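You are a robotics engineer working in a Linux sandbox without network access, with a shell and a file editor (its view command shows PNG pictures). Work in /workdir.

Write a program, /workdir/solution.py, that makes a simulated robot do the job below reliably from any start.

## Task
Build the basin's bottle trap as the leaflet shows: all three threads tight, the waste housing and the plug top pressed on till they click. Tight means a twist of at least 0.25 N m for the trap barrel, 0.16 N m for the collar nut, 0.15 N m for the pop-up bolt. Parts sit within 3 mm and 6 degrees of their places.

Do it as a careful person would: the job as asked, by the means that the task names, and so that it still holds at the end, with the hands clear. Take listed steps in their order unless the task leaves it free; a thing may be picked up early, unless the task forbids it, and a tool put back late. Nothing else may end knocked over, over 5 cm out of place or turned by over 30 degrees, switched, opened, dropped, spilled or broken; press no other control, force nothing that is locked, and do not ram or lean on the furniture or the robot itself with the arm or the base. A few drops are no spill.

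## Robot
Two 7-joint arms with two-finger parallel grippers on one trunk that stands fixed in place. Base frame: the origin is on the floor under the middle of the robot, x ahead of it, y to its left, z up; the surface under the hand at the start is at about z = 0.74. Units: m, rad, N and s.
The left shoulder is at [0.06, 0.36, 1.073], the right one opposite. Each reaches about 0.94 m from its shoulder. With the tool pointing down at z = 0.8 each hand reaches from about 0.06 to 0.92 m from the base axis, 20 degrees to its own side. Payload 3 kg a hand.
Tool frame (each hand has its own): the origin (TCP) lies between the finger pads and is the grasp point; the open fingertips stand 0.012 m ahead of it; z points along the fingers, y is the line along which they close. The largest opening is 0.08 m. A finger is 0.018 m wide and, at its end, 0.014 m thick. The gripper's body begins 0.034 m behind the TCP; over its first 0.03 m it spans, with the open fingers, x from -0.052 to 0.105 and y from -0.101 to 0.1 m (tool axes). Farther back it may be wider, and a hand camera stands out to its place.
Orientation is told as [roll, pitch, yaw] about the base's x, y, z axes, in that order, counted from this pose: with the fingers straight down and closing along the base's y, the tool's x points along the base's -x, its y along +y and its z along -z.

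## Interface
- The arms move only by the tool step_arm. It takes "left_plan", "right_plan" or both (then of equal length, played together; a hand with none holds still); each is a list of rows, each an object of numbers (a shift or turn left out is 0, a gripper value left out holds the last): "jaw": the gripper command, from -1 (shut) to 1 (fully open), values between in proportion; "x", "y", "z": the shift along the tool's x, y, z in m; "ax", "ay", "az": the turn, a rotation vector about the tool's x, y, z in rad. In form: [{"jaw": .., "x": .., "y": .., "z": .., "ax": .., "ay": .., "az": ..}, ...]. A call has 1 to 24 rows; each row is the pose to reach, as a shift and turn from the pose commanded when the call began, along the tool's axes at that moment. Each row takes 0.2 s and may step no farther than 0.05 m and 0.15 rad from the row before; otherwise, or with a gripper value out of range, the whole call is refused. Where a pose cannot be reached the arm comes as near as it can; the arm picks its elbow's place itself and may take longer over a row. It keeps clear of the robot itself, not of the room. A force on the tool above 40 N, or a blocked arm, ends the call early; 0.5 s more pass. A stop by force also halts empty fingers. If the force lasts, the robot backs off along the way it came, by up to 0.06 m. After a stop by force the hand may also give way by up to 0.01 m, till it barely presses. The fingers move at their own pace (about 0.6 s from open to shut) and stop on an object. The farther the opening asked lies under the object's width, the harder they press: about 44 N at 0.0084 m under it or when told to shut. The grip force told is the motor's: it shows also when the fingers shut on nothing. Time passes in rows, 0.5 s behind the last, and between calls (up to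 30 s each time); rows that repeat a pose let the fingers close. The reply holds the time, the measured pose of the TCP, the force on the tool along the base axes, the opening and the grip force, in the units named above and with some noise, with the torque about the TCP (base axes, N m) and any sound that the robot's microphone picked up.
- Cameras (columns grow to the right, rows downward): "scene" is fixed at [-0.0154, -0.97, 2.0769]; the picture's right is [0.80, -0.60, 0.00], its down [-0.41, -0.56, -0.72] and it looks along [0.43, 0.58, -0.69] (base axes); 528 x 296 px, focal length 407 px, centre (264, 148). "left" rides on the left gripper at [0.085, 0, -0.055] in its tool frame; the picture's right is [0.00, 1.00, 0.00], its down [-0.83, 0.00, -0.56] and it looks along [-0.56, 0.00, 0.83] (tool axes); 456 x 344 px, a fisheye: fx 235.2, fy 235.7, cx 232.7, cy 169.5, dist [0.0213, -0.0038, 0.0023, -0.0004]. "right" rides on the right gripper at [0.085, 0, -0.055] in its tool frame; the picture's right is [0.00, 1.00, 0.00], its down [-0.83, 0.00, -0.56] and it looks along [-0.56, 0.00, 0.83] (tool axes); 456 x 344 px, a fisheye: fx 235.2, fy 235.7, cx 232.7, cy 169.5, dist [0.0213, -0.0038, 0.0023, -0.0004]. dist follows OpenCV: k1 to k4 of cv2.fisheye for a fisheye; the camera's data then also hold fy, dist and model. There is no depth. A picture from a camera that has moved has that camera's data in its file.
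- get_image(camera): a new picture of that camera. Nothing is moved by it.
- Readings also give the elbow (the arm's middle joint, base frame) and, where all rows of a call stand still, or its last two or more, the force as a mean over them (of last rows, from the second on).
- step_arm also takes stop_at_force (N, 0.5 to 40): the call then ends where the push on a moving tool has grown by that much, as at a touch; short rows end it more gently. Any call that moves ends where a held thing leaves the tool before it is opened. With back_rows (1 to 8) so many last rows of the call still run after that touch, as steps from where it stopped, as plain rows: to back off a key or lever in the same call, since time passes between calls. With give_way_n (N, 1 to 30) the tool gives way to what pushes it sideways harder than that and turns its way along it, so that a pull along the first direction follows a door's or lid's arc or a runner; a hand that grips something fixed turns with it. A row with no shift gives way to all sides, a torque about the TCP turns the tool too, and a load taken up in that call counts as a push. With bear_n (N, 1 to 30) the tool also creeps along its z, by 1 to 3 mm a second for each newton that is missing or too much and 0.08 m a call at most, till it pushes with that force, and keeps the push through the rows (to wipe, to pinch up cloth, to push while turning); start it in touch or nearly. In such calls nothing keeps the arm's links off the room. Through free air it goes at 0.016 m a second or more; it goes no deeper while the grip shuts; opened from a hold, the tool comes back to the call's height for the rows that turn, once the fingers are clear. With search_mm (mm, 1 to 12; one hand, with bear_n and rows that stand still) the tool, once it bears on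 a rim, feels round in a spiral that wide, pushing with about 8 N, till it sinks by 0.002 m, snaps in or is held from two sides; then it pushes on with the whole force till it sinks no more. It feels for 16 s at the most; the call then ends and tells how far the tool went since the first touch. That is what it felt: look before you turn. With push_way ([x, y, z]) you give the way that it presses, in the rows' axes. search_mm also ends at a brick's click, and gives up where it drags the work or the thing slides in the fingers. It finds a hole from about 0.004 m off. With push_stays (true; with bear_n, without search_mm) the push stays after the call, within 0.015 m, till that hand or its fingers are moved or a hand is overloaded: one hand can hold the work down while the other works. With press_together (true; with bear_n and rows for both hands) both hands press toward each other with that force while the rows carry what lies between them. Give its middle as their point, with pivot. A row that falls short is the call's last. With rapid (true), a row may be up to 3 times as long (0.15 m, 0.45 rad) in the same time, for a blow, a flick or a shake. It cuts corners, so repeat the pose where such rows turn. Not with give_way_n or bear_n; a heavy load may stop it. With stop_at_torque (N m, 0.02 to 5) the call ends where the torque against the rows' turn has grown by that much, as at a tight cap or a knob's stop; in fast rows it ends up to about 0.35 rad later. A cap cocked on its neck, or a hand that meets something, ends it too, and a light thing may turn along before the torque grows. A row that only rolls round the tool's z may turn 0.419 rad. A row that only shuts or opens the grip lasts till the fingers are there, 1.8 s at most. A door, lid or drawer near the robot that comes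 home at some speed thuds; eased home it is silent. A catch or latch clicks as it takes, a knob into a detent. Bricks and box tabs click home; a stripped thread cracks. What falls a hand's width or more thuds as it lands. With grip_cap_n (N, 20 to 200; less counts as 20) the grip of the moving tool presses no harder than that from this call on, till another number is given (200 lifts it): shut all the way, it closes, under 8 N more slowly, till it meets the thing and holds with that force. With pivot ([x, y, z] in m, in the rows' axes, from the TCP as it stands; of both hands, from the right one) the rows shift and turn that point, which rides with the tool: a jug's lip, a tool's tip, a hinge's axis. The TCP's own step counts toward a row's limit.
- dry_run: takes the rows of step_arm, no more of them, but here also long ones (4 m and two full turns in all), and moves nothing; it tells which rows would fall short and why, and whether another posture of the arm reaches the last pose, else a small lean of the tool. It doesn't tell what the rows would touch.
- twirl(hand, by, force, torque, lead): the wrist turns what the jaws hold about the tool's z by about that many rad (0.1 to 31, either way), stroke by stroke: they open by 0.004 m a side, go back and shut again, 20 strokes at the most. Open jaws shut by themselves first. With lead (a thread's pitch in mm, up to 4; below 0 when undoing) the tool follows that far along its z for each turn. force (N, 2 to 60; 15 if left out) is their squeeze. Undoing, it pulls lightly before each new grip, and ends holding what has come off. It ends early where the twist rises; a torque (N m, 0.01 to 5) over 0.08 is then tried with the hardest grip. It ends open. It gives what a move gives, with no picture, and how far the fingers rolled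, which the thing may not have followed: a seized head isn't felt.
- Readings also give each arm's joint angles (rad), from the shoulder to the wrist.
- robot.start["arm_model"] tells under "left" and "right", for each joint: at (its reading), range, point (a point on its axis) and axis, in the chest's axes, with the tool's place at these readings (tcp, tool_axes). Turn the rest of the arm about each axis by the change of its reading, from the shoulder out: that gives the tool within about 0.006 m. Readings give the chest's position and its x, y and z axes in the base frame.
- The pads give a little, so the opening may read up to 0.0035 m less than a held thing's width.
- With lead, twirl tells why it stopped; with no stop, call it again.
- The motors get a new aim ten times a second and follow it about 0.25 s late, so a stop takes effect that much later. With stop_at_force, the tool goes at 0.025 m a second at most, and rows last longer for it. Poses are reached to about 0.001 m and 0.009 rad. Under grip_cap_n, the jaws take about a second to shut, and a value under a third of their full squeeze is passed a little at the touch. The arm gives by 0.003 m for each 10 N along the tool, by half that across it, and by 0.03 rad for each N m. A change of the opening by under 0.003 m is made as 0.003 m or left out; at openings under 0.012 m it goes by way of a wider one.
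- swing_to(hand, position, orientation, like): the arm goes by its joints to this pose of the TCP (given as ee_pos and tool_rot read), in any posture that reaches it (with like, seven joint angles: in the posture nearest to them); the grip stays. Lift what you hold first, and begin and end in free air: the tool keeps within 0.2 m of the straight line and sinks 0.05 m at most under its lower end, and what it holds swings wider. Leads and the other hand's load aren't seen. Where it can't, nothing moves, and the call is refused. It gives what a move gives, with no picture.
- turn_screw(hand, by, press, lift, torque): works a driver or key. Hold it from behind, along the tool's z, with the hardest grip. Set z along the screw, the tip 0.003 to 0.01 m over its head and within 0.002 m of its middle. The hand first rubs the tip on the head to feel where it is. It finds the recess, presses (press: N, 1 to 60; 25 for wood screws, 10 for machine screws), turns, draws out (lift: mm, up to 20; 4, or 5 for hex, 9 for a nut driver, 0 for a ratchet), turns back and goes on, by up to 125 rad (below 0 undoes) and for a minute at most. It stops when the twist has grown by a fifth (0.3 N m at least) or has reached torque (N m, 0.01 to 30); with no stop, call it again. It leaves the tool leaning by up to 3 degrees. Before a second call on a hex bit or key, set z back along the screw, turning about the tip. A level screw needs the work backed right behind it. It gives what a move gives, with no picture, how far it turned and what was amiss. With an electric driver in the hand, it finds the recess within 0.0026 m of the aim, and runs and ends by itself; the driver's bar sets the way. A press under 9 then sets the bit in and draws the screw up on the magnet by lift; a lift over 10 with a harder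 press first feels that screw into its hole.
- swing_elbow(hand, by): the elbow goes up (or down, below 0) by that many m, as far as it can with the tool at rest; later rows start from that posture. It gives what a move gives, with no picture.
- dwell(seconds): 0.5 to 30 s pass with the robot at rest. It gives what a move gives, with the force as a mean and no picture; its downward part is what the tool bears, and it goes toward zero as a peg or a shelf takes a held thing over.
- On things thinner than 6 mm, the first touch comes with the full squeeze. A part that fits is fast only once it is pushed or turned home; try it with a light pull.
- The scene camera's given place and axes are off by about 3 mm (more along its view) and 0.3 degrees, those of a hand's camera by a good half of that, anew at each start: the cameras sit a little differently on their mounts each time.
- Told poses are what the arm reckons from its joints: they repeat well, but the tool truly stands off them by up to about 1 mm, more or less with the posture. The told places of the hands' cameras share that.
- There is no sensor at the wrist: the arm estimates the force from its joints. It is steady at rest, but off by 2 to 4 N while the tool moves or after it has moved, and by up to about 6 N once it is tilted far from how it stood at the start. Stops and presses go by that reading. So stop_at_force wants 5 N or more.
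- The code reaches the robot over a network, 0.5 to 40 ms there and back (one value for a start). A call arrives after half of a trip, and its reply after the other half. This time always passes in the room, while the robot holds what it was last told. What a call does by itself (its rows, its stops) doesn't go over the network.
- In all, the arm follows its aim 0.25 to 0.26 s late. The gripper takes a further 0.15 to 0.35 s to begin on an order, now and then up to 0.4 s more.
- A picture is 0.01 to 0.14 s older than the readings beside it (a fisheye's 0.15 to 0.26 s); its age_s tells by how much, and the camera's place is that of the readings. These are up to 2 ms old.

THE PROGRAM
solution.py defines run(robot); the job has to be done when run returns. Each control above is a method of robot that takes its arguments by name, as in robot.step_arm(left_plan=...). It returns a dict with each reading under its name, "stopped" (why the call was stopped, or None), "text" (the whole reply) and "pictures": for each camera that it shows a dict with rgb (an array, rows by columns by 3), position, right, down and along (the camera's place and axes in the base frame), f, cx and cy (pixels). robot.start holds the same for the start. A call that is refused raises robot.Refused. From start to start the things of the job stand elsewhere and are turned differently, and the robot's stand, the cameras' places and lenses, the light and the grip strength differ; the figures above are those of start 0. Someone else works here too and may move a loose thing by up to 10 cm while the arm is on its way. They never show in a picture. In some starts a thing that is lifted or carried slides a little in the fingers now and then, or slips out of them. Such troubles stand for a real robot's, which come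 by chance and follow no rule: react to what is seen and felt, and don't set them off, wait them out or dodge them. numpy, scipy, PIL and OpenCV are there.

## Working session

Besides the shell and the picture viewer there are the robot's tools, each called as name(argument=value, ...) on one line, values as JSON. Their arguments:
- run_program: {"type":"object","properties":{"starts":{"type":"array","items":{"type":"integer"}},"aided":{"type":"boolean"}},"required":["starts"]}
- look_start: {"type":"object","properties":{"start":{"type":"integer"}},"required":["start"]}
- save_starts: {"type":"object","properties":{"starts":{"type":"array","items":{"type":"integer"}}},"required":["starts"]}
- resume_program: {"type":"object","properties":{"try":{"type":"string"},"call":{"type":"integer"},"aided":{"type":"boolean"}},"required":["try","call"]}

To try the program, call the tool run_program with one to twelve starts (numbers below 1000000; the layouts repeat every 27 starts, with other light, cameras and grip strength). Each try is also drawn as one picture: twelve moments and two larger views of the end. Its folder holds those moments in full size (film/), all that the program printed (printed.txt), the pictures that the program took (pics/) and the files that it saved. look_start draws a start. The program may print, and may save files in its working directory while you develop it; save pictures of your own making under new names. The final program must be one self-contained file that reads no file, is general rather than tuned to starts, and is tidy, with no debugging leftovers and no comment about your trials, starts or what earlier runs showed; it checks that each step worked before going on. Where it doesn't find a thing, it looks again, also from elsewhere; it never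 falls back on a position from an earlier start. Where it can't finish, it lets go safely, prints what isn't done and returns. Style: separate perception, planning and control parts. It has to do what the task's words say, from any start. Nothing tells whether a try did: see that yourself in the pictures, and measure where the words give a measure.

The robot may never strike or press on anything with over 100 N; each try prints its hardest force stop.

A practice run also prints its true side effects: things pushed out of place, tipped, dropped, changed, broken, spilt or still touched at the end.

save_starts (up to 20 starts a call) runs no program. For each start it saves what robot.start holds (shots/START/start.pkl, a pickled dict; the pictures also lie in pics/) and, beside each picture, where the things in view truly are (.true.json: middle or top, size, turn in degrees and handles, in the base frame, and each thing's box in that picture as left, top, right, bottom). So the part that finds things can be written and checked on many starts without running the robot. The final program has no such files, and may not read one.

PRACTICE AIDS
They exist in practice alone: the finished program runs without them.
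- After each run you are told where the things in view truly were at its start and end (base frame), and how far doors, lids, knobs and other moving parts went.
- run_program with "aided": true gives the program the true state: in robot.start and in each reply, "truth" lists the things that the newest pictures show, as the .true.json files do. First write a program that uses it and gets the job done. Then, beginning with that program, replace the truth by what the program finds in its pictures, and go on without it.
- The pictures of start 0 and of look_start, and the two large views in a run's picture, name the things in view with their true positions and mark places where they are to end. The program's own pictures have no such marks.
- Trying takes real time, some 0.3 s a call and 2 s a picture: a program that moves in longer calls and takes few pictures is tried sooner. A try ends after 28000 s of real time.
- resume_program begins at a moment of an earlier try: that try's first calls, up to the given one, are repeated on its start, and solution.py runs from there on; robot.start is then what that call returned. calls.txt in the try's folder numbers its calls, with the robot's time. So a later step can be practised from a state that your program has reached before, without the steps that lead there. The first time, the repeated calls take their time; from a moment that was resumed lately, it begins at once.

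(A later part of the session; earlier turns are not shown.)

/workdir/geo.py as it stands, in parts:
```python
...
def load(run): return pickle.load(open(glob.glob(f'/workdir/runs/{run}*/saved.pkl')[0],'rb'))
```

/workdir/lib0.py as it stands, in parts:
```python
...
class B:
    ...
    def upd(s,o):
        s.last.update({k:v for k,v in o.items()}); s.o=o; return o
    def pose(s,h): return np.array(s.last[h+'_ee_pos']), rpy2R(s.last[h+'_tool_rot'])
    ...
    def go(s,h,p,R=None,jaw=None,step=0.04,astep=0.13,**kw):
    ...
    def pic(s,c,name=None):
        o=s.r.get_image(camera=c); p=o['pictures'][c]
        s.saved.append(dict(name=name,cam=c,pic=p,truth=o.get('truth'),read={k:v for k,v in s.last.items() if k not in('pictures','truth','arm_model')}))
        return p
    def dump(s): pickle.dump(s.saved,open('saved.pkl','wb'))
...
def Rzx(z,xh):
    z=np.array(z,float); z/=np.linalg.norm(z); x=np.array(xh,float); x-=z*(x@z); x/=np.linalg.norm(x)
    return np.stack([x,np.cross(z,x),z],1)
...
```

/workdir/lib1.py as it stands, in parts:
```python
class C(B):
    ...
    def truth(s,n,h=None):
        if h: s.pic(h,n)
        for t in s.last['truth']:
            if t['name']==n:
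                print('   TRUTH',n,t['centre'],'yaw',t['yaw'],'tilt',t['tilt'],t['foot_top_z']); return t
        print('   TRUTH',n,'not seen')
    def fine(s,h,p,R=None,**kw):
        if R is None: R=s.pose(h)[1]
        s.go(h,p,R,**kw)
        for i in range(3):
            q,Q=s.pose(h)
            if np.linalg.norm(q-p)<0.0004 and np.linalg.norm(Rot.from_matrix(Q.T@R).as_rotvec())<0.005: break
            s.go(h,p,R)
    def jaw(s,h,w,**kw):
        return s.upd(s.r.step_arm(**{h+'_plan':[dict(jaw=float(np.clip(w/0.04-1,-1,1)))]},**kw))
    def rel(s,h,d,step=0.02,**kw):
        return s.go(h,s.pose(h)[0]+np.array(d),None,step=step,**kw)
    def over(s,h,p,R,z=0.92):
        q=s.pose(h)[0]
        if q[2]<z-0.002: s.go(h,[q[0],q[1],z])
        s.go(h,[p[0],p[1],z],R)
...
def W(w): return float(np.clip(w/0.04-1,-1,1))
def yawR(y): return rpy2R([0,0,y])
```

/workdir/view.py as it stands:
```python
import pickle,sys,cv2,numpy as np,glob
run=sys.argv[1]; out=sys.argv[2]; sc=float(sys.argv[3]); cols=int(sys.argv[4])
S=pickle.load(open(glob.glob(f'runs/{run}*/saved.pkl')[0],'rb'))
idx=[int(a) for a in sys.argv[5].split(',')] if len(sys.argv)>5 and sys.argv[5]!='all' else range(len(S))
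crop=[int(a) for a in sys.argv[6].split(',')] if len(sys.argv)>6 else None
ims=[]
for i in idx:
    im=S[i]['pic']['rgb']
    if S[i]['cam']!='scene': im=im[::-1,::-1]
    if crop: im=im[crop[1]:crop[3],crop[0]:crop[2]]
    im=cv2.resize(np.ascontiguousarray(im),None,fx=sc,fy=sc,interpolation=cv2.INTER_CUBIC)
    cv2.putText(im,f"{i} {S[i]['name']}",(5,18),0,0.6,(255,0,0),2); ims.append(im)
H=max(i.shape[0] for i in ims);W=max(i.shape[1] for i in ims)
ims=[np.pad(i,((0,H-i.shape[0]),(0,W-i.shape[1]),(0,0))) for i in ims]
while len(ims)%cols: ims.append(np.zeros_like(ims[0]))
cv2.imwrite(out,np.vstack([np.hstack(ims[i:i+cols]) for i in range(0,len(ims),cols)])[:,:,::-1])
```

View /workdir/tmp/a.png

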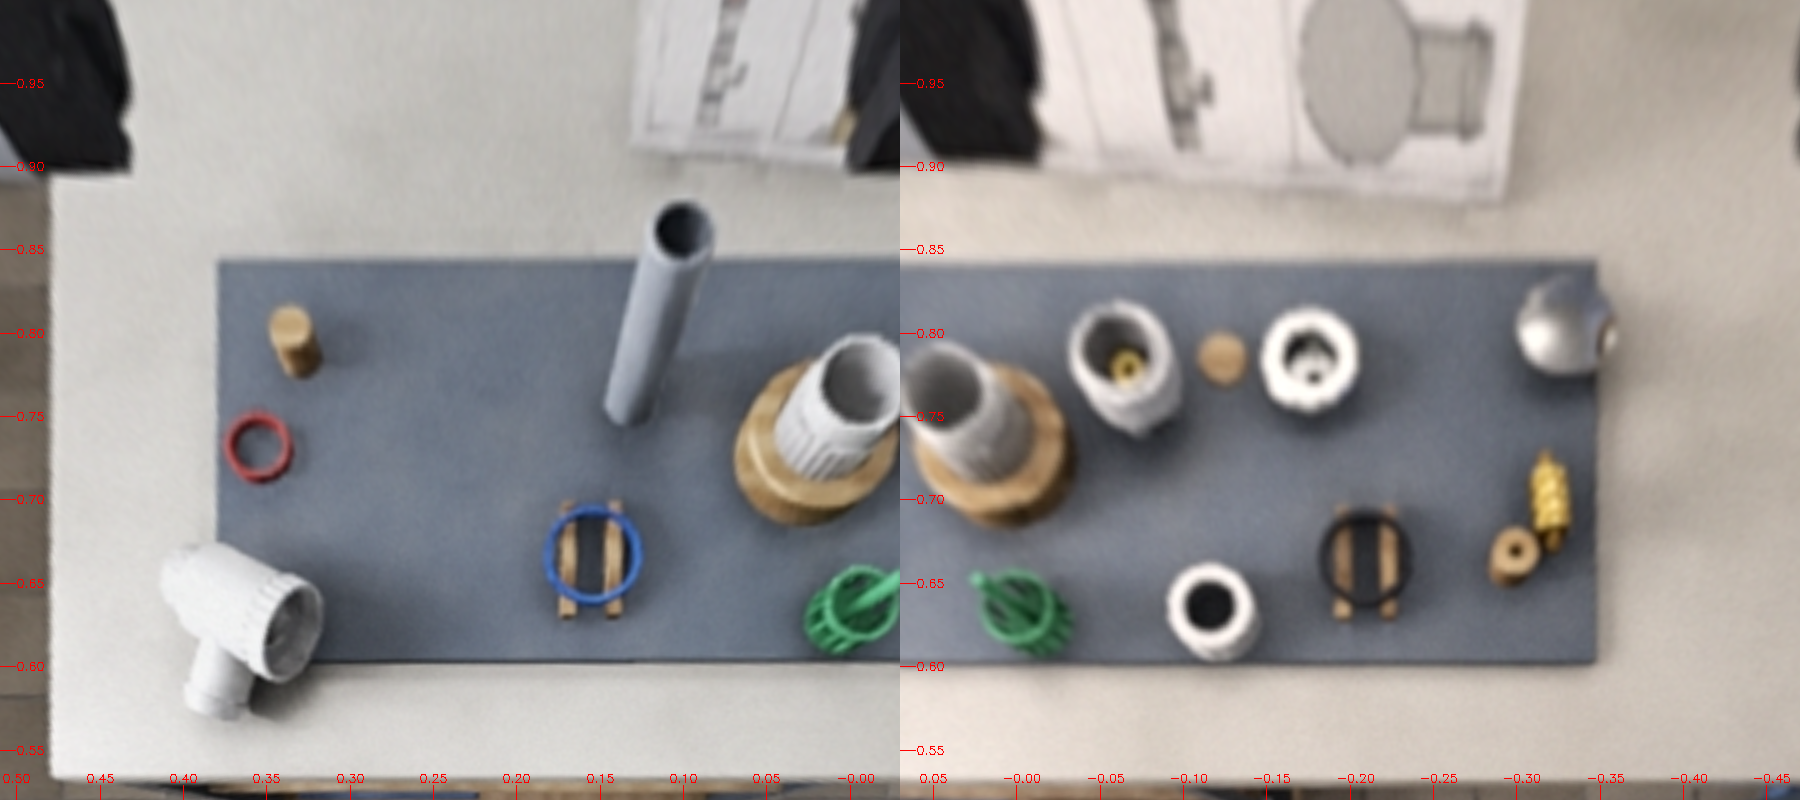

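```bash
cd /workdir; cat >> lib1.py <<'E'
class D(C):
    def rows(s,h,p,R,jaw=None,step=0.04,astep=0.13):
        p0,Rr=s.pose(h); d=Rr.T@(np.array(p)-p0); rv=Rot.from_matrix(Rr.T@R).as_rotvec()
        n=max(np.linalg.norm(d)/step,np.linalg.norm(rv)/astep,1e-6)
        u=[1.0]; 
        if step>0.0051:
            for k in (0.08,0.25,0.55):
                if u[-1]-k/n>0.02/n: u.append(u[-1]-k/n)
        m=int(np.ceil(u[-1]*n-1e-9)); u=[u[-1]*i/m for i in range(1,m)]+u[::-1]
        out=[]
        for t in u:
            row={k:float(v) for k,v in zip(('x','y','z','ax','ay','az'),np.r_[d,rv]*t)}
            if jaw is not None: row['jaw']=jaw
            out.append(row)
        return out
    def S(s,h,rows,tag='',**kw):
        s.upd(s.r.step_arm(**{h+'_plan':rows},**kw)); s.st(h,tag)
    def down(s,h,dz,f=6,step=0.003,tag='down'):
        s.rel(h,[0,0,-dz],step=step,stop_at_force=f); s.st(h,tag)
    def st(s,h,tag=''):
        L=s.last; extra=[l for l in s.o['text'].split('\n') if not l.startswith(('time_s','left_','right_','chest','left joints','right joints','stops so far'))]
        extra=[e.replace('the force on the tool changed by as much as was asked','FORCE').replace("; the commanded pose now lies on the row's line, as far along as the tool got",'') for e in extra]
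        print(f"[{s.n}] {tag} t={L['time_s']} p={L[h+'_ee_pos']} r={L[h+'_tool_rot']} F={L[h+'_contact_force']} T={L[h+'_wrist_torque']} w={L[h+'_width']} g={L[h+'_finger_force']}".replace(', ',' '),*[e[:330] for e in extra])
Z=np.array([0,0,1.])
def hv(deg): return np.array([np.cos(np.radians(deg)),np.sin(np.radians(deg)),0])
E
cat > e7.py <<'E'
def run(robot):
    b=D(robot); h='left'
    b.go('right',[0.5,-0.35,1.05],yawR(0))
    B0=np.array([0.74,0.02,0])
    c=np.array([0.637,0.0,0])
    b.over(h,c,yawR(0),0.88); b.jaw(h,0.03)
    c=np.array(b.truth('hair sieve',h)['centre'])
    b.fine(h,[c[0],c[1],0.808],yawR(0)); b.jaw(h,0.0); b.st(h,'grip')
    b.over(h,B0,yawR(0),0.88); b.fine(h,[B0[0],B0[1],0.870],yawR(0))
    b.down(h,0.065,step=0.005); b.jaw(h,0.012); b.rel(h,[0,0,0.03])
    c=np.array([0.672,0.155+0.0272,0.759])
    b.over(h,c,yawR(0),0.83); b.go(h,[c[0],c[1],0.785],jaw=W(0.014)); b.fine(h,[c[0],c[1],0.7708],yawR(0),step=0.005)
    b.jaw(h,0.0,grip_cap_n=20); b.st(h,f'grip')
    b.over(h,B0+[0,0.0272,0],yawR(0),0.84); b.fine(h,[B0[0],B0[1]+0.0272,0.823],yawR(0),step=0.01)
    b.down(h,0.012,5,0.002); b.jaw(h,0.012); b.rel(h,[0,0,0.04]); b.truth('base seal',h); b.truth('hair sieve')
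    # barrel
    a=hv(63)*np.cos(0.05)-Z*np.sin(0.05); g=np.radians(25); up=Z*np.cos(0.05)+hv(63)*np.sin(0.05)
    R=Rzx(-up*np.cos(g)-a*np.sin(g),a); mid=np.array([0.635,0.3605,0.776]); p=mid+a*0.0375
    b.go(h,[0.68,0.2,0.92],yawR(-1.0),jaw=W(0.06)); b.go(h,p-R[:,2]*0.1,R); b.truth('trap barrel',h)
    b.go(h,p-R[:,2]*0.03,R); b.go(h,p,R,step=0.005,stop_at_force=8); b.st(h,'at'); b.pic(h,'at')
    b.jaw(h,0,grip_cap_n=200); b.st(h,'grip'); b.truth('trap barrel',h)
    b.rel(h,[0,0,0.14]); b.truth('trap barrel',h)
    R2=Rzx(hv(0)*np.cos(g)-Z*np.sin(g),Z); q=np.array([0.70,0.28,0.748+0.0735])
    b.go(h,q+Z*0.08,R2); b.st(h,'turned'); b.truth('trap barrel',h); b.go(h,q+Z*0.01,R2)
    b.down(h,0.02,5,0.002); b.truth('trap barrel',h); b.jaw(h,0.06); b.truth('trap barrel',h)
    b.go(h,b.pose(h)[0]-R2[:,2]*0.05+Z*0.02); b.go(h,[0.68,0.28,0.92],yawR(0)); b.truth('trap barrel',h)
    b.dump()
E
cat lib0.py lib1.py e7.py > solution.py
```

```text
(no output)
```

run_program(starts=[7], aided=true)

```text
start 7: the program ran to its end; ended at 67 s after 50 calls; force stops 0; side effects: none; picture: runs/010_start7/film.png
truly, at the start (base frame, m): hair sieve middle [0.637, 0.0, 0.777], turned -66.0 degrees; base seal middle [0.672, 0.155, 0.759], turned -90.0 degrees; dip tube middle [0.774, 0.129, 0.797], turned -51.0 degrees; tube washer middle [0.743, 0.36, 0.751], turned 114.0 degrees; waste gasket middle [0.672, -0.205, 0.76], turned -90.0 degrees; strainer flange middle [0.789, -0.172, 0.757], turned 176.0 degrees; trap barrel middle [0.62, 0.368, 0.77], turned 153.0 degrees; collar nut middle [0.639, -0.113, 0.758], turned 26.0 degrees; waste housing middle [0.775, -0.067, 0.769], turned 81.0 degrees; pop-up bolt middle [0.706, -0.317, 0.759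], turned 85.0 degrees; plug top middle [0.81, -0.326, 0.758], turned -170.0 degrees; trap base middle [0.74, 0.02, 0.776], turned -90.0 degrees; grey draining board middle [0.74, 0.02, 0.755], turned -90.0 degrees
truly, at the end (base frame, m): hair sieve middle [0.739, 0.021, 0.781], turned -66.0 degrees; base seal middle [0.74, 0.021, 0.792], turned -90.0 degrees; dip tube middle [0.774, 0.129, 0.797], turned -51.0 degrees; tube washer middle [0.743, 0.36, 0.751], turned 114.0 degrees; waste gasket middle [0.672, -0.205, 0.76], turned -90.0 degrees; strainer flange middle [0.789, -0.172, 0.757], turned 176.0 degrees; trap barrel middle [0.705, 0.297, 0.784], turned 72.0 degrees; collar nut middle [0.639, -0.113, 0.758], turned 26.0 degrees; waste housing middle [0.775, -0.067, 0.769], turned 81.0 degrees; pop-up bolt middle [0.705, -0.311, 0.759], turned 96.0 degrees; plug top middle [0.81, -0.326, 0.758], turned -170.0 degrees; trap base middle [0.74, 0.02, 0.776], turned -89.0 degrees; grey draining board middle [0.74, 0.02, 0.755], turned -90.0 degrees
   TRUTH hair sieve [0.637, 0.0, 0.777] yaw -66.0 tilt 0 [0.748, 0.806]
[6] grip t=8.1 p=[0.6371 0.0 0.8079] r=[0.0 0.002 -0.002] F=[-2.1 -0.5 2.9] T=[0.07 0.0 0.19] w=0.007 g=28.9
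[13] down t=17.3 p=[0.7396 0.0194 0.8116] r=[0.0 0.0 -0.003] F=[-0.2 1.4 0.5] T=[-0.17 0.02 0.16] w=0.007 g=29.1 stopped in row 13 (left hand): FORCE
[22] grip t=27.7 p=[0.6726 0.1824 0.7709] r=[0.002 -0.005 0.005] F=[-0.5 1.4 0.7] T=[-0.17 0.14 0.17] w=0.0037 g=29.0
[26] down t=33.8 p=[0.7402 0.0469 0.8163] r=[-0.002 0.003 -0.002] F=[-0.6 1.5 1.2] T=[-0.08 0.22 0.02] w=0.0037 g=18.2 stopped in row 6 (left hand): FORCE
   TRUTH base seal [0.74, 0.021, 0.792] yaw -90.0 tilt 0 [0.79, 0.795]
   TRUTH hair sieve [0.739, 0.021, 0.781] yaw -66.0 tilt 0 [0.752, 0.81]
   TRUTH trap barrel [0.62, 0.368, 0.77] yaw 153.0 tilt 93 [0.726, 0.814]
[34] at t=45.2 p=[0.6518 0.3934 0.7739] r=[0.0 -0.485 -2.042] F=[0.2 -0.1 1.6] T=[0.04 0.13 0.07] w=0.0601 g=0.0
[36] grip t=46.8 p=[0.6518 0.3934 0.774] r=[0.0 -0.485 -2.042] F=[0.1 0.0 1.7] T=[0.06 0.13 0.07] w=0.0392 g=28.1
   TRUTH trap barrel [0.62, 0.368, 0.77] yaw 153.0 tilt 93 [0.726, 0.814]
   TRUTH trap barrel [0.621, 0.369, 0.911] yaw 153.0 tilt 93 [0.866, 0.955]
[40] turned t=54.2 p=[0.6991 0.2802 0.9011] r=[0.007 1.133 -3.137] F=[-1.1 2.9 0.9] T=[-0.06 0.58 -0.42] w=0.0392 g=28.6
   TRUTH trap barrel [0.704, 0.297, 0.865] yaw 71.0 tilt 1 [0.828, 0.901]
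[43] down t=58.2 p=[0.7006 0.278 0.8282] r=[-0.023 1.119 3.14] F=[-1.6 1.3 1.6] T=[0.0 0.56 -0.19] w=0.0392 g=28.8 left hand out of reach, approached as far as the arm can: row 6 (row 6: joint 5 at its end (1 is at the shoulder); short by 0.003 m and 0.0 rad)
   TRUTH trap barrel [0.705, 0.295, 0.792] yaw 72.0 tilt 2 [0.754, 0.829]
   TRUTH trap barrel [0.705, 0.297, 0.784] yaw 72.0 tilt 0 [0.748, 0.82]
   TRUTH trap barrel [0.705, 0.297, 0.784] yaw 72.0 tilt 0 [0.748, 0.82]
```

```bash
cd /workdir; cut -c1-330 runs/010*/printed.txt | head -12; python3 view.py 010 tmp/a.png 1.5 5 all 93,30,353,280; tail -1 runs/010*/calls.txt
```

```text
   TRUTH hair sieve [0.637, 0.0, 0.777] yaw -66.0 tilt 0 [0.748, 0.806]
[6] grip t=8.1 p=[0.6371 0.0 0.8079] r=[0.0 0.002 -0.002] F=[-2.1 -0.5 2.9] T=[0.07 0.0 0.19] w=0.007 g=28.9
[13] down t=17.3 p=[0.7396 0.0194 0.8116] r=[0.0 0.0 -0.003] F=[-0.2 1.4 0.5] T=[-0.17 0.02 0.16] w=0.007 g=29.1 stopped in row 13 (left hand): FORCE
[22] grip t=27.7 p=[0.6726 0.1824 0.7709] r=[0.002 -0.005 0.005] F=[-0.5 1.4 0.7] T=[-0.17 0.14 0.17] w=0.0037 g=29.0
[26] down t=33.8 p=[0.7402 0.0469 0.8163] r=[-0.002 0.003 -0.002] F=[-0.6 1.5 1.2] T=[-0.08 0.22 0.02] w=0.0037 g=18.2 stopped in row 6 (left hand): FORCE
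   TRUTH base seal [0.74, 0.021, 0.792] yaw -90.0 tilt 0 [0.79, 0.795]
   TRUTH hair sieve [0.739, 0.021, 0.781] yaw -66.0 tilt 0 [0.752, 0.81]
   TRUTH trap barrel [0.62, 0.368, 0.77] yaw 153.0 tilt 93 [0.726, 0.814]
[34] at t=45.2 p=[0.6518 0.3934 0.7739] r=[0.0 -0.485 -2.042] F=[0.2 -0.1 1.6] T=[0.04 0.13 0.07] w=0.0601 g=0.0
[36] grip t=46.8 p=[0.6518 0.3934 0.774] r=[0.0 -0.485 -2.042] F=[0.1 0.0 1.7] T=[0.06 0.13 0.07] w=0.0392 g=28.1
   TRUTH trap barrel [0.62, 0.368, 0.77] yaw 153.0 tilt 93 [0.726, 0.814]
   TRUTH trap barrel [0.621, 0.369, 0.911] yaw 153.0 tilt 93 [0.866, 0.955]
50 67.0 s get_image
```

View /workdir/tmp/a.png

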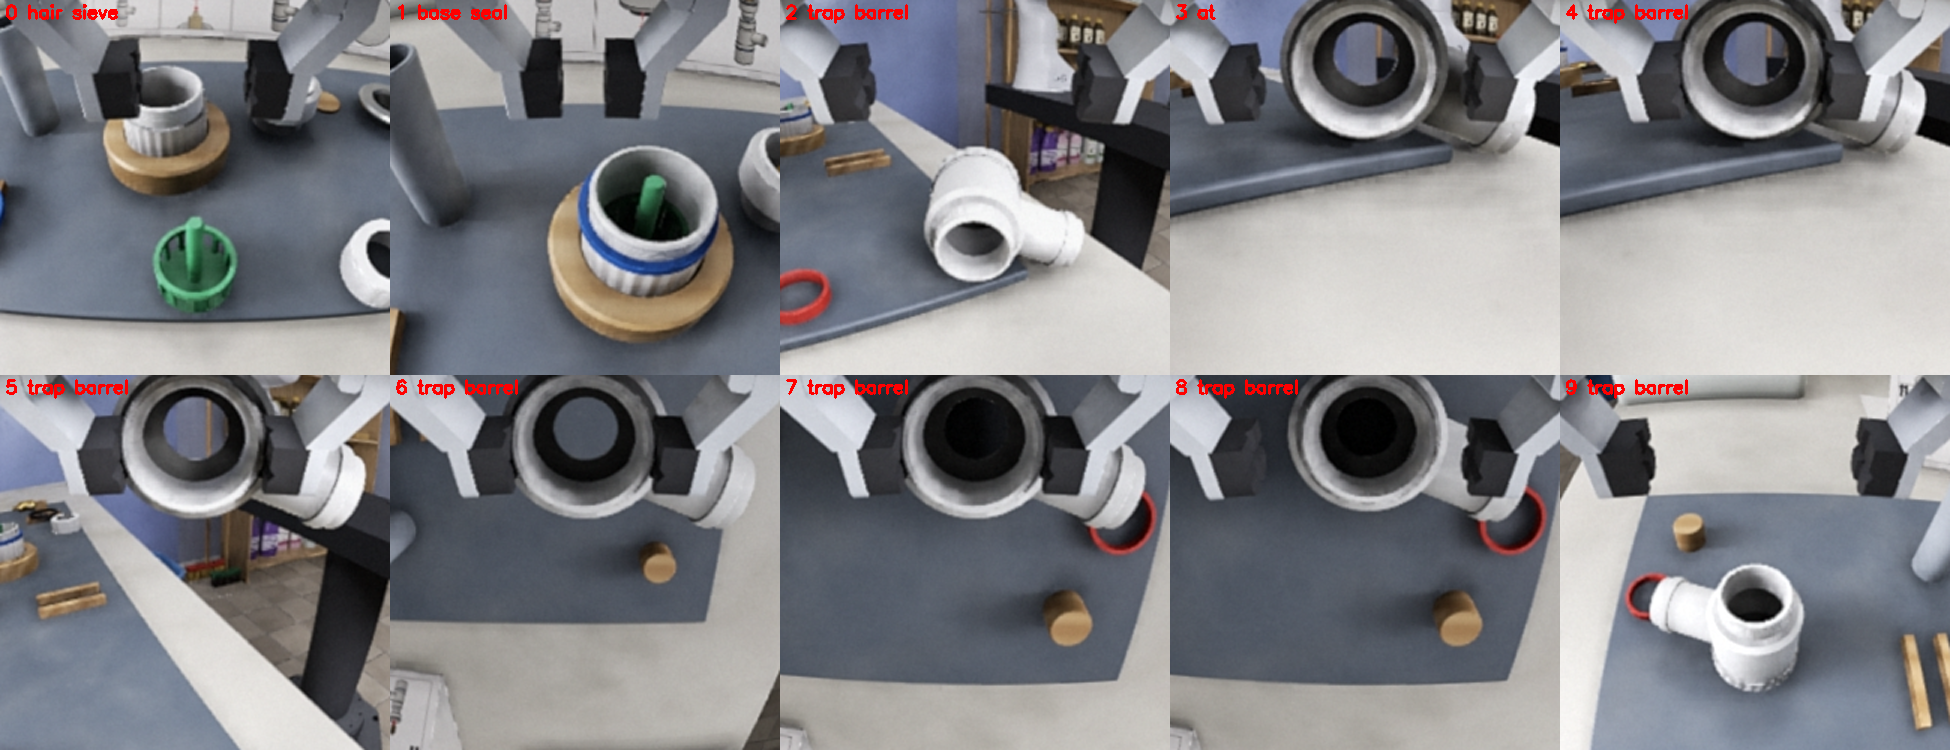

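```bash
cd /workdir; ls; ls runs; cat lib0.py lib1.py; cat e7.py
```

```text
e1.py
e2.py
e3.py
e4.py
e5.py
e6.py
e7.py
geo.py
lib0.py
lib1.py
pics
runs
shots
solution.py
start0
tmp
view.py
002_start1
004_start0
005_start0
006_start0
007_start0
008_start0
009_start0
010_start7
import numpy as np, pickle, cv2
from scipy.spatial.transform import Rotation as Rot
R0=np.diag([-1.,1.,-1.])
def rpy2R(rpy): return Rot.from_euler('xyz',rpy).as_matrix()@R0
def R2rpy(R): return Rot.from_matrix(R@R0).as_euler('xyz')
CAMP=np.array([0.085,0,-0.055]); CAMA=np.array([-0.5626,0,0.8267])
class B:
    def __init__(s,robot):
        s.r=robot; s.last=dict(robot.start); s.n=0; s.saved=[]
    def upd(s,o):
        s.last.update({k:v for k,v in o.items()}); s.o=o; return o
    def pose(s,h): return np.array(s.last[h+'_ee_pos']), rpy2R(s.last[h+'_tool_rot'])
    def rows(s,h,p,R,jaw=None,step=0.04,astep=0.13):
        p0,Rr=s.pose(h); d=Rr.T@(np.array(p)-p0); rv=Rot.from_matrix(Rr.T@R).as_rotvec()
        n=int(max(1,np.ceil(np.linalg.norm(d)/step),np.ceil(np.linalg.norm(rv)/astep)))
        out=[]
        for i in range(1,n+1):
            a=d*i/n;b=rv*i/n
            row=dict(x=a[0],y=a[1],z=a[2],ax=b[0],ay=b[1],az=b[2])
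            row={k:float(v) for k,v in row.items()}
            if jaw is not None: row['jaw']=jaw
            out.append(row)
        return out
    def go(s,h,p,R=None,jaw=None,step=0.04,astep=0.13,**kw):
        if R is None: R=s.pose(h)[1]
        while True:
            rows=s.rows(h,p,R,jaw,step,astep)
            o=s.upd(s.r.step_arm(**{h+'_plan':rows[:24]},**kw))
            if o['stopped']:
                if 'limit' in o['stopped'] or 'as much as was asked' not in o['stopped']: print('STOP',o['stopped'][:150])
                return o
            if len(rows)<=24: return o
    def pic(s,c,name=None):
        o=s.r.get_image(camera=c); p=o['pictures'][c]
        s.saved.append(dict(name=name,cam=c,pic=p,truth=o.get('truth'),read={k:v for k,v in s.last.items() if k not in('pictures','truth','arm_model')}))
        return p
    def dump(s): pickle.dump(s.saved,open('saved.pkl','wb'))
    def look(s,h,target,dist,R,name=None):
        p=np.array(target)-R@CAMA*dist-R@CAMP
        s.go(h,p,R); return s.pic(h,name)
def Rzx(z,xh):
    z=np.array(z,float); z/=np.linalg.norm(z); x=np.array(xh,float); x-=z*(x@z); x/=np.linalg.norm(x)
    return np.stack([x,np.cross(z,x),z],1)
def Rcam(along,up):
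    # tool orientation whose camera looks along `along`, the fingers standing toward `up` in the picture
    a=np.array(along,float); a/=np.linalg.norm(a); d=np.array(up,float); d-=a*(d@a); d/=np.linalg.norm(d)
    Ct=np.array([[0,1,0],[-0.8267,0,-0.5626],[-0.5626,0,0.8267]])
    return np.stack([np.cross(d,a),d,a],1)@Ct
class C(B):
    def st(s,h,tag=''):
        L=s.last; extra=[l for l in s.o['text'].split('\n') if not l.startswith(('time_s','left_','right_','chest','left joints','right joints'))]
        print(f"[{s.n}] {tag} t={L['time_s']} p={L[h+'_ee_pos']} r={L[h+'_tool_rot']} F={L[h+'_contact_force']} T={L[h+'_wrist_torque']} w={L[h+'_width']} g={L[h+'_finger_force']}",*[e[:230] for e in extra])
    def upd(s,o):
        s.n+=1; return B.upd(s,o)
    def pic(s,c,name=None):
        s.n+=1; p=B.pic(s,c,name); s.last['truth']=s.saved[-1]['truth']; return p
    def truth(s,n,h=None):
        if h: s.pic(h,n)
        for t in s.last['truth']:
            if t['name']==n:
                print('   TRUTH',n,t['centre'],'yaw',t['yaw'],'tilt',t['tilt'],t['foot_top_z']); return t
        print('   TRUTH',n,'not seen')
    def fine(s,h,p,R=None,**kw):
        if R is None: R=s.pose(h)[1]
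        s.go(h,p,R,**kw)
        for i in range(3):
            q,Q=s.pose(h)
            if np.linalg.norm(q-p)<0.0004 and np.linalg.norm(Rot.from_matrix(Q.T@R).as_rotvec())<0.005: break
            s.go(h,p,R)
    def jaw(s,h,w,**kw):
        return s.upd(s.r.step_arm(**{h+'_plan':[dict(jaw=float(np.clip(w/0.04-1,-1,1)))]},**kw))
    def rel(s,h,d,step=0.02,**kw):
        return s.go(h,s.pose(h)[0]+np.array(d),None,step=step,**kw)
    def over(s,h,p,R,z=0.92):
        q=s.pose(h)[0]
        if q[2]<z-0.002: s.go(h,[q[0],q[1],z])
        s.go(h,[p[0],p[1],z],R)
    def call(s,name,**kw): return s.upd(getattr(s.r,name)(**kw))
def W(w): return float(np.clip(w/0.04-1,-1,1))
def yawR(y): return rpy2R([0,0,y])
class D(C):
    def rows(s,h,p,R,jaw=None,step=0.04,astep=0.13):
        p0,Rr=s.pose(h); d=Rr.T@(np.array(p)-p0); rv=Rot.from_matrix(Rr.T@R).as_rotvec()
        n=max(np.linalg.norm(d)/step,np.linalg.norm(rv)/astep,1e-6)
        u=[1.0]; 
        if step>0.0051:
            for k in (0.08,0.25,0.55):
                if u[-1]-k/n>0.02/n: u.append(u[-1]-k/n)
        m=int(np.ceil(u[-1]*n-1e-9)); u=[u[-1]*i/m for i in range(1,m)]+u[::-1]
        out=[]
        for t in u:
            row={k:float(v) for k,v in zip(('x','y','z','ax','ay','az'),np.r_[d,rv]*t)}
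            if jaw is not None: row['jaw']=jaw
            out.append(row)
        return out
    def S(s,h,rows,tag='',**kw):
        s.upd(s.r.step_arm(**{h+'_plan':rows},**kw)); s.st(h,tag)
    def down(s,h,dz,f=6,step=0.003,tag='down'):
        s.rel(h,[0,0,-dz],step=step,stop_at_force=f); s.st(h,tag)
    def st(s,h,tag=''):
        L=s.last; extra=[l for l in s.o['text'].split('\n') if not l.startswith(('time_s','left_','right_','chest','left joints','right joints','stops so far'))]
        extra=[e.replace('the force on the tool changed by as much as was asked','FORCE').replace("; the commanded pose now lies on the row's line, as far along as the tool got",'') for e in extra]
        print(f"[{s.n}] {tag} t={L['time_s']} p={L[h+'_ee_pos']} r={L[h+'_tool_rot']} F={L[h+'_contact_force']} T={L[h+'_wrist_torque']} w={L[h+'_width']} g={L[h+'_finger_force']}".replace(', ',' '),*[e[:330] for e in extra])
Z=np.array([0,0,1.])
def hv(deg): return np.array([np.cos(np.radians(deg)),np.sin(np.radians(deg)),0])
def run(robot):
    b=D(robot); h='left'
    b.go('right',[0.5,-0.35,1.05],yawR(0))
    B0=np.array([0.74,0.02,0])
    c=np.array([0.637,0.0,0])
    b.over(h,c,yawR(0),0.88); b.jaw(h,0.03)
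    c=np.array(b.truth('hair sieve',h)['centre'])
    b.fine(h,[c[0],c[1],0.808],yawR(0)); b.jaw(h,0.0); b.st(h,'grip')
    b.over(h,B0,yawR(0),0.88); b.fine(h,[B0[0],B0[1],0.870],yawR(0))
    b.down(h,0.065,step=0.005); b.jaw(h,0.012); b.rel(h,[0,0,0.03])
    c=np.array([0.672,0.155+0.0272,0.759])
    b.over(h,c,yawR(0),0.83); b.go(h,[c[0],c[1],0.785],jaw=W(0.014)); b.fine(h,[c[0],c[1],0.7708],yawR(0),step=0.005)
    b.jaw(h,0.0,grip_cap_n=20); b.st(h,f'grip')
    b.over(h,B0+[0,0.0272,0],yawR(0),0.84); b.fine(h,[B0[0],B0[1]+0.0272,0.823],yawR(0),step=0.01)
    b.down(h,0.012,5,0.002); b.jaw(h,0.012); b.rel(h,[0,0,0.04]); b.truth('base seal',h); b.truth('hair sieve')
    # barrel
    a=hv(63)*np.cos(0.05)-Z*np.sin(0.05); g=np.radians(25); up=Z*np.cos(0.05)+hv(63)*np.sin(0.05)
    R=Rzx(-up*np.cos(g)-a*np.sin(g),a); mid=np.array([0.635,0.3605,0.776]); p=mid+a*0.0375
    b.go(h,[0.68,0.2,0.92],yawR(-1.0),jaw=W(0.06)); b.go(h,p-R[:,2]*0.1,R); b.truth('trap barrel',h)
    b.go(h,p-R[:,2]*0.03,R); b.go(h,p,R,step=0.005,stop_at_force=8); b.st(h,'at'); b.pic(h,'at')
    b.jaw(h,0,grip_cap_n=200); b.st(h,'grip'); b.truth('trap barrel',h)
    b.rel(h,[0,0,0.14]); b.truth('trap barrel',h)
    R2=Rzx(hv(0)*np.cos(g)-Z*np.sin(g),Z); q=np.array([0.70,0.28,0.748+0.0735])
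    b.go(h,q+Z*0.08,R2); b.st(h,'turned'); b.truth('trap barrel',h); b.go(h,q+Z*0.01,R2)
    b.down(h,0.02,5,0.002); b.truth('trap barrel',h); b.jaw(h,0.06); b.truth('trap barrel',h)
    b.go(h,b.pose(h)[0]-R2[:,2]*0.05+Z*0.02); b.go(h,[0.68,0.28,0.92],yawR(0)); b.truth('trap barrel',h)
    b.dump()
```

```bash
cd /workdir; cat geo.py view.py; cat runs/010_start7/calls.txt | tail -30; ls runs/010_start7 runs/010_start7/film
```

```text
import numpy as np, cv2, pickle, glob
from scipy.spatial.transform import Rotation as Rot
class Cam:
    def __init__(s,pic,dp=(0,0,0),dr=(0,0,0)):
        R=np.stack([pic['right'],pic['down'],pic['along']],1); u,_,v=np.linalg.svd(R); R=u@v
        s.p=np.array(pic['position'])+R@np.array(dp,float); s.R=R@Rot.from_rotvec(dr).as_matrix()
        s.f=np.array([pic['f'],pic.get('fy',pic['f'])]); s.c=np.array([pic['cx'],pic['cy']]); s.k=pic.get('dist'); s.rgb=pic['rgb']
    def proj(s,P):
        q=(np.asarray(P)-s.p)@s.R
        if s.k is None: return q[...,:2]/q[...,2:]*s.f+s.c
        r=np.hypot(q[...,0],q[...,1])+1e-12; t=np.arctan2(r,q[...,2]); t2=t*t
        td=t*(1+t2*(s.k[0]+t2*(s.k[1]+t2*(s.k[2]+t2*s.k[3]))))
        return q[...,:2]*(td/r)[...,None]*s.f+s.c
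    def ray(s,uv):
        m=(np.asarray(uv,float)-s.c)/s.f; td=np.hypot(m[...,0],m[...,1])+1e-12; t=td.copy()
        for _ in range(8):
            t2=t*t; t=td/(1+t2*(s.k[0]+t2*(s.k[1]+t2*(s.k[2]+t2*s.k[3]))))
        return np.concatenate([m*(np.sin(t)/td)[...,None],np.cos(t)[...,None]],-1)@s.R.T
    def plane(s,o,ex,ey,nx,ny,res):
        gx,gy=np.meshgrid((np.arange(nx)-nx/2)*res,(np.arange(ny)-ny/2)*res)
        uv=s.proj(np.array(o)+gx[...,None]*np.array(ex)+gy[...,None]*np.array(ey)).astype(np.float32)
        return cv2.remap(s.rgb,uv[...,0],uv[...,1],cv2.INTER_CUBIC)
def load(run): return pickle.load(open(glob.glob(f'/workdir/runs/{run}*/saved.pkl')[0],'rb'))
import pickle,sys,cv2,numpy as np,glob
run=sys.argv[1]; out=sys.argv[2]; sc=float(sys.argv[3]); cols=int(sys.argv[4])
S=pickle.load(open(glob.glob(f'runs/{run}*/saved.pkl')[0],'rb'))
idx=[int(a) for a in sys.argv[5].split(',')] if len(sys.argv)>5 and sys.argv[5]!='all' else range(len(S))
crop=[int(a) for a in sys.argv[6].split(',')] if len(sys.argv)>6 else None
ims=[]
for i in idx:
    im=S[i]['pic']['rgb']
    if S[i]['cam']!='scene': im=im[::-1,::-1]
    if crop: im=im[crop[1]:crop[3],crop[0]:crop[2]]
    im=cv2.resize(np.ascontiguousarray(im),None,fx=sc,fy=sc,interpolation=cv2.INTER_CUBIC)
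    cv2.putText(im,f"{i} {S[i]['name']}",(5,18),0,0.6,(255,0,0),2); ims.append(im)
H=max(i.shape[0] for i in ims);W=max(i.shape[1] for i in ims)
ims=[np.pad(i,((0,H-i.shape[0]),(0,W-i.shape[1]),(0,0))) for i in ims]
while len(ims)%cols: ims.append(np.zeros_like(ims[0]))
cv2.imwrite(out,np.vstack([np.hstack(ims[i:i+cols]) for i in range(0,len(ims),cols)])[:,:,::-1])
21 26.6 s step_arm
22 27.7 s step_arm
23 29.0 s step_arm
24 30.7 s step_arm
25 32.0 s step_arm
26 33.8 s step_arm
27 35.4 s step_arm
28 36.9 s step_arm
29 36.9 s get_image
30 39.5 s step_arm
31 42.1 s step_arm
32 42.1 s get_image
33 43.5 s step_arm
34 45.2 s step_arm
35 45.2 s get_image
36 46.8 s step_arm
37 46.8 s get_image
38 49.3 s step_arm
39 49.3 s get_image
40 54.2 s step_arm
41 54.2 s get_image
42 56.5 s step_arm
43 58.2 s step_arm
44 58.2 s get_image
45 59.3 s step_arm
46 59.3 s get_image
47 60.6 s step_arm
48 66.0 s step_arm
49 67.0 s step_arm
50 67.0 s get_image
runs/010_start7:
calls.txt
film
film.png
pics
printed.txt
saved.pkl
solution.py

runs/010_start7/film:
00_0s.png
01_6s.png
02_11s.png
03_17s.png
04_23s.png
05_29s.png
06_35s.png
07_42s.png
08_49s.png
09_57s.png
10_66s.png
11_67s.png
```

View /workdir/runs/010_start7/film.png

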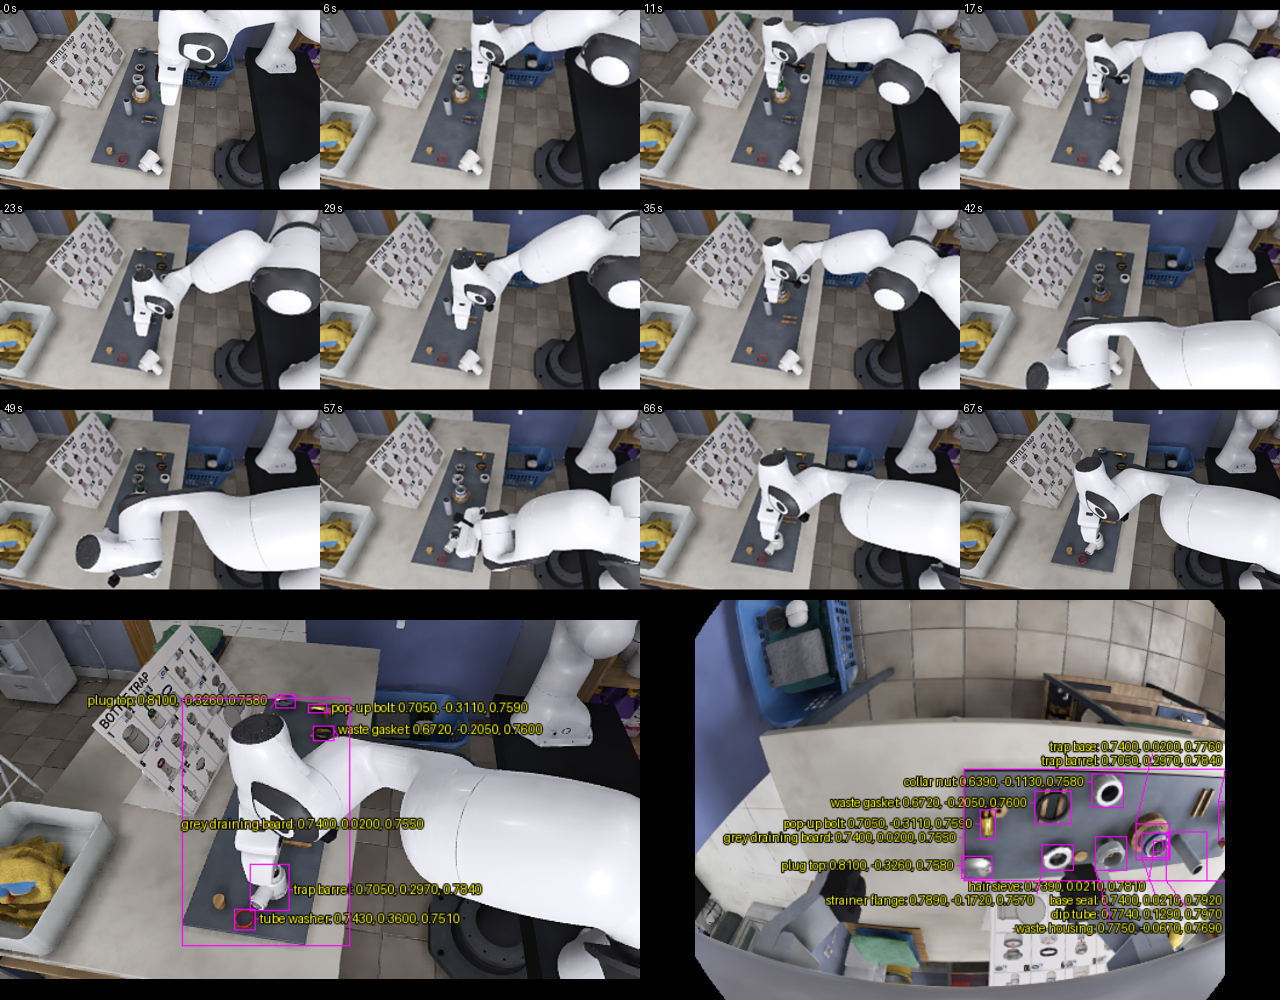

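```bash
cd /workdir; python view.py 004 tmp/a.png 1.6 2; python - <<'E'
import pickle
S=pickle.load(open('runs/004_start0/saved.pkl','rb'))
print([(s['name'],s['cam']) for s in S])
E
```

```text
[('all', 'right'), ('0.96_-0.17', 'right'), ('0.96_-0.05', 'right'), ('0.96_0.07', 'right'), ('0.885_-0.17', 'right'), ('0.885_-0.05', 'right'), ('0.885_0.07', 'right'), ('0.82_-0.17', 'right'), ('0.82_-0.05', 'right'), ('0.82_0.07', 'right')]
```

```bash
cd /workdir; python view.py 004 tmp/a.png 2.2 1 0; python view.py 005 tmp/b.png 1.0 5 all 100,60,356,290; python - <<'E'
import pickle
S=pickle.load(open('runs/005_start0/saved.pkl','rb'))
print([(s['name'],s['cam']) for s in S])
E
```

```text
[('strainer flange', 'right'), ('strainer flange', 'right'), ('pop-up bolt', 'right'), ('pop-up bolt', 'right'), ('waste gasket', 'right'), ('waste gasket', 'right'), ('plug top', 'right'), ('plug top', 'right'), ('collar nut', 'right'), ('collar nut', 'right'), ('waste housing', 'right'), ('waste housing', 'right'), ('hair sieve', 'left'), ('hair sieve', 'left'), ('trap base', 'left'), ('trap base', 'left'), ('trap barrel', 'left'), ('trap barrel', 'left'), ('base seal', 'left'), ('base seal', 'left'), ('tube washer', 'left'), ('tube washer', 'left'), ('dip tube', 'left'), ('dip tube', 'left')]
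```

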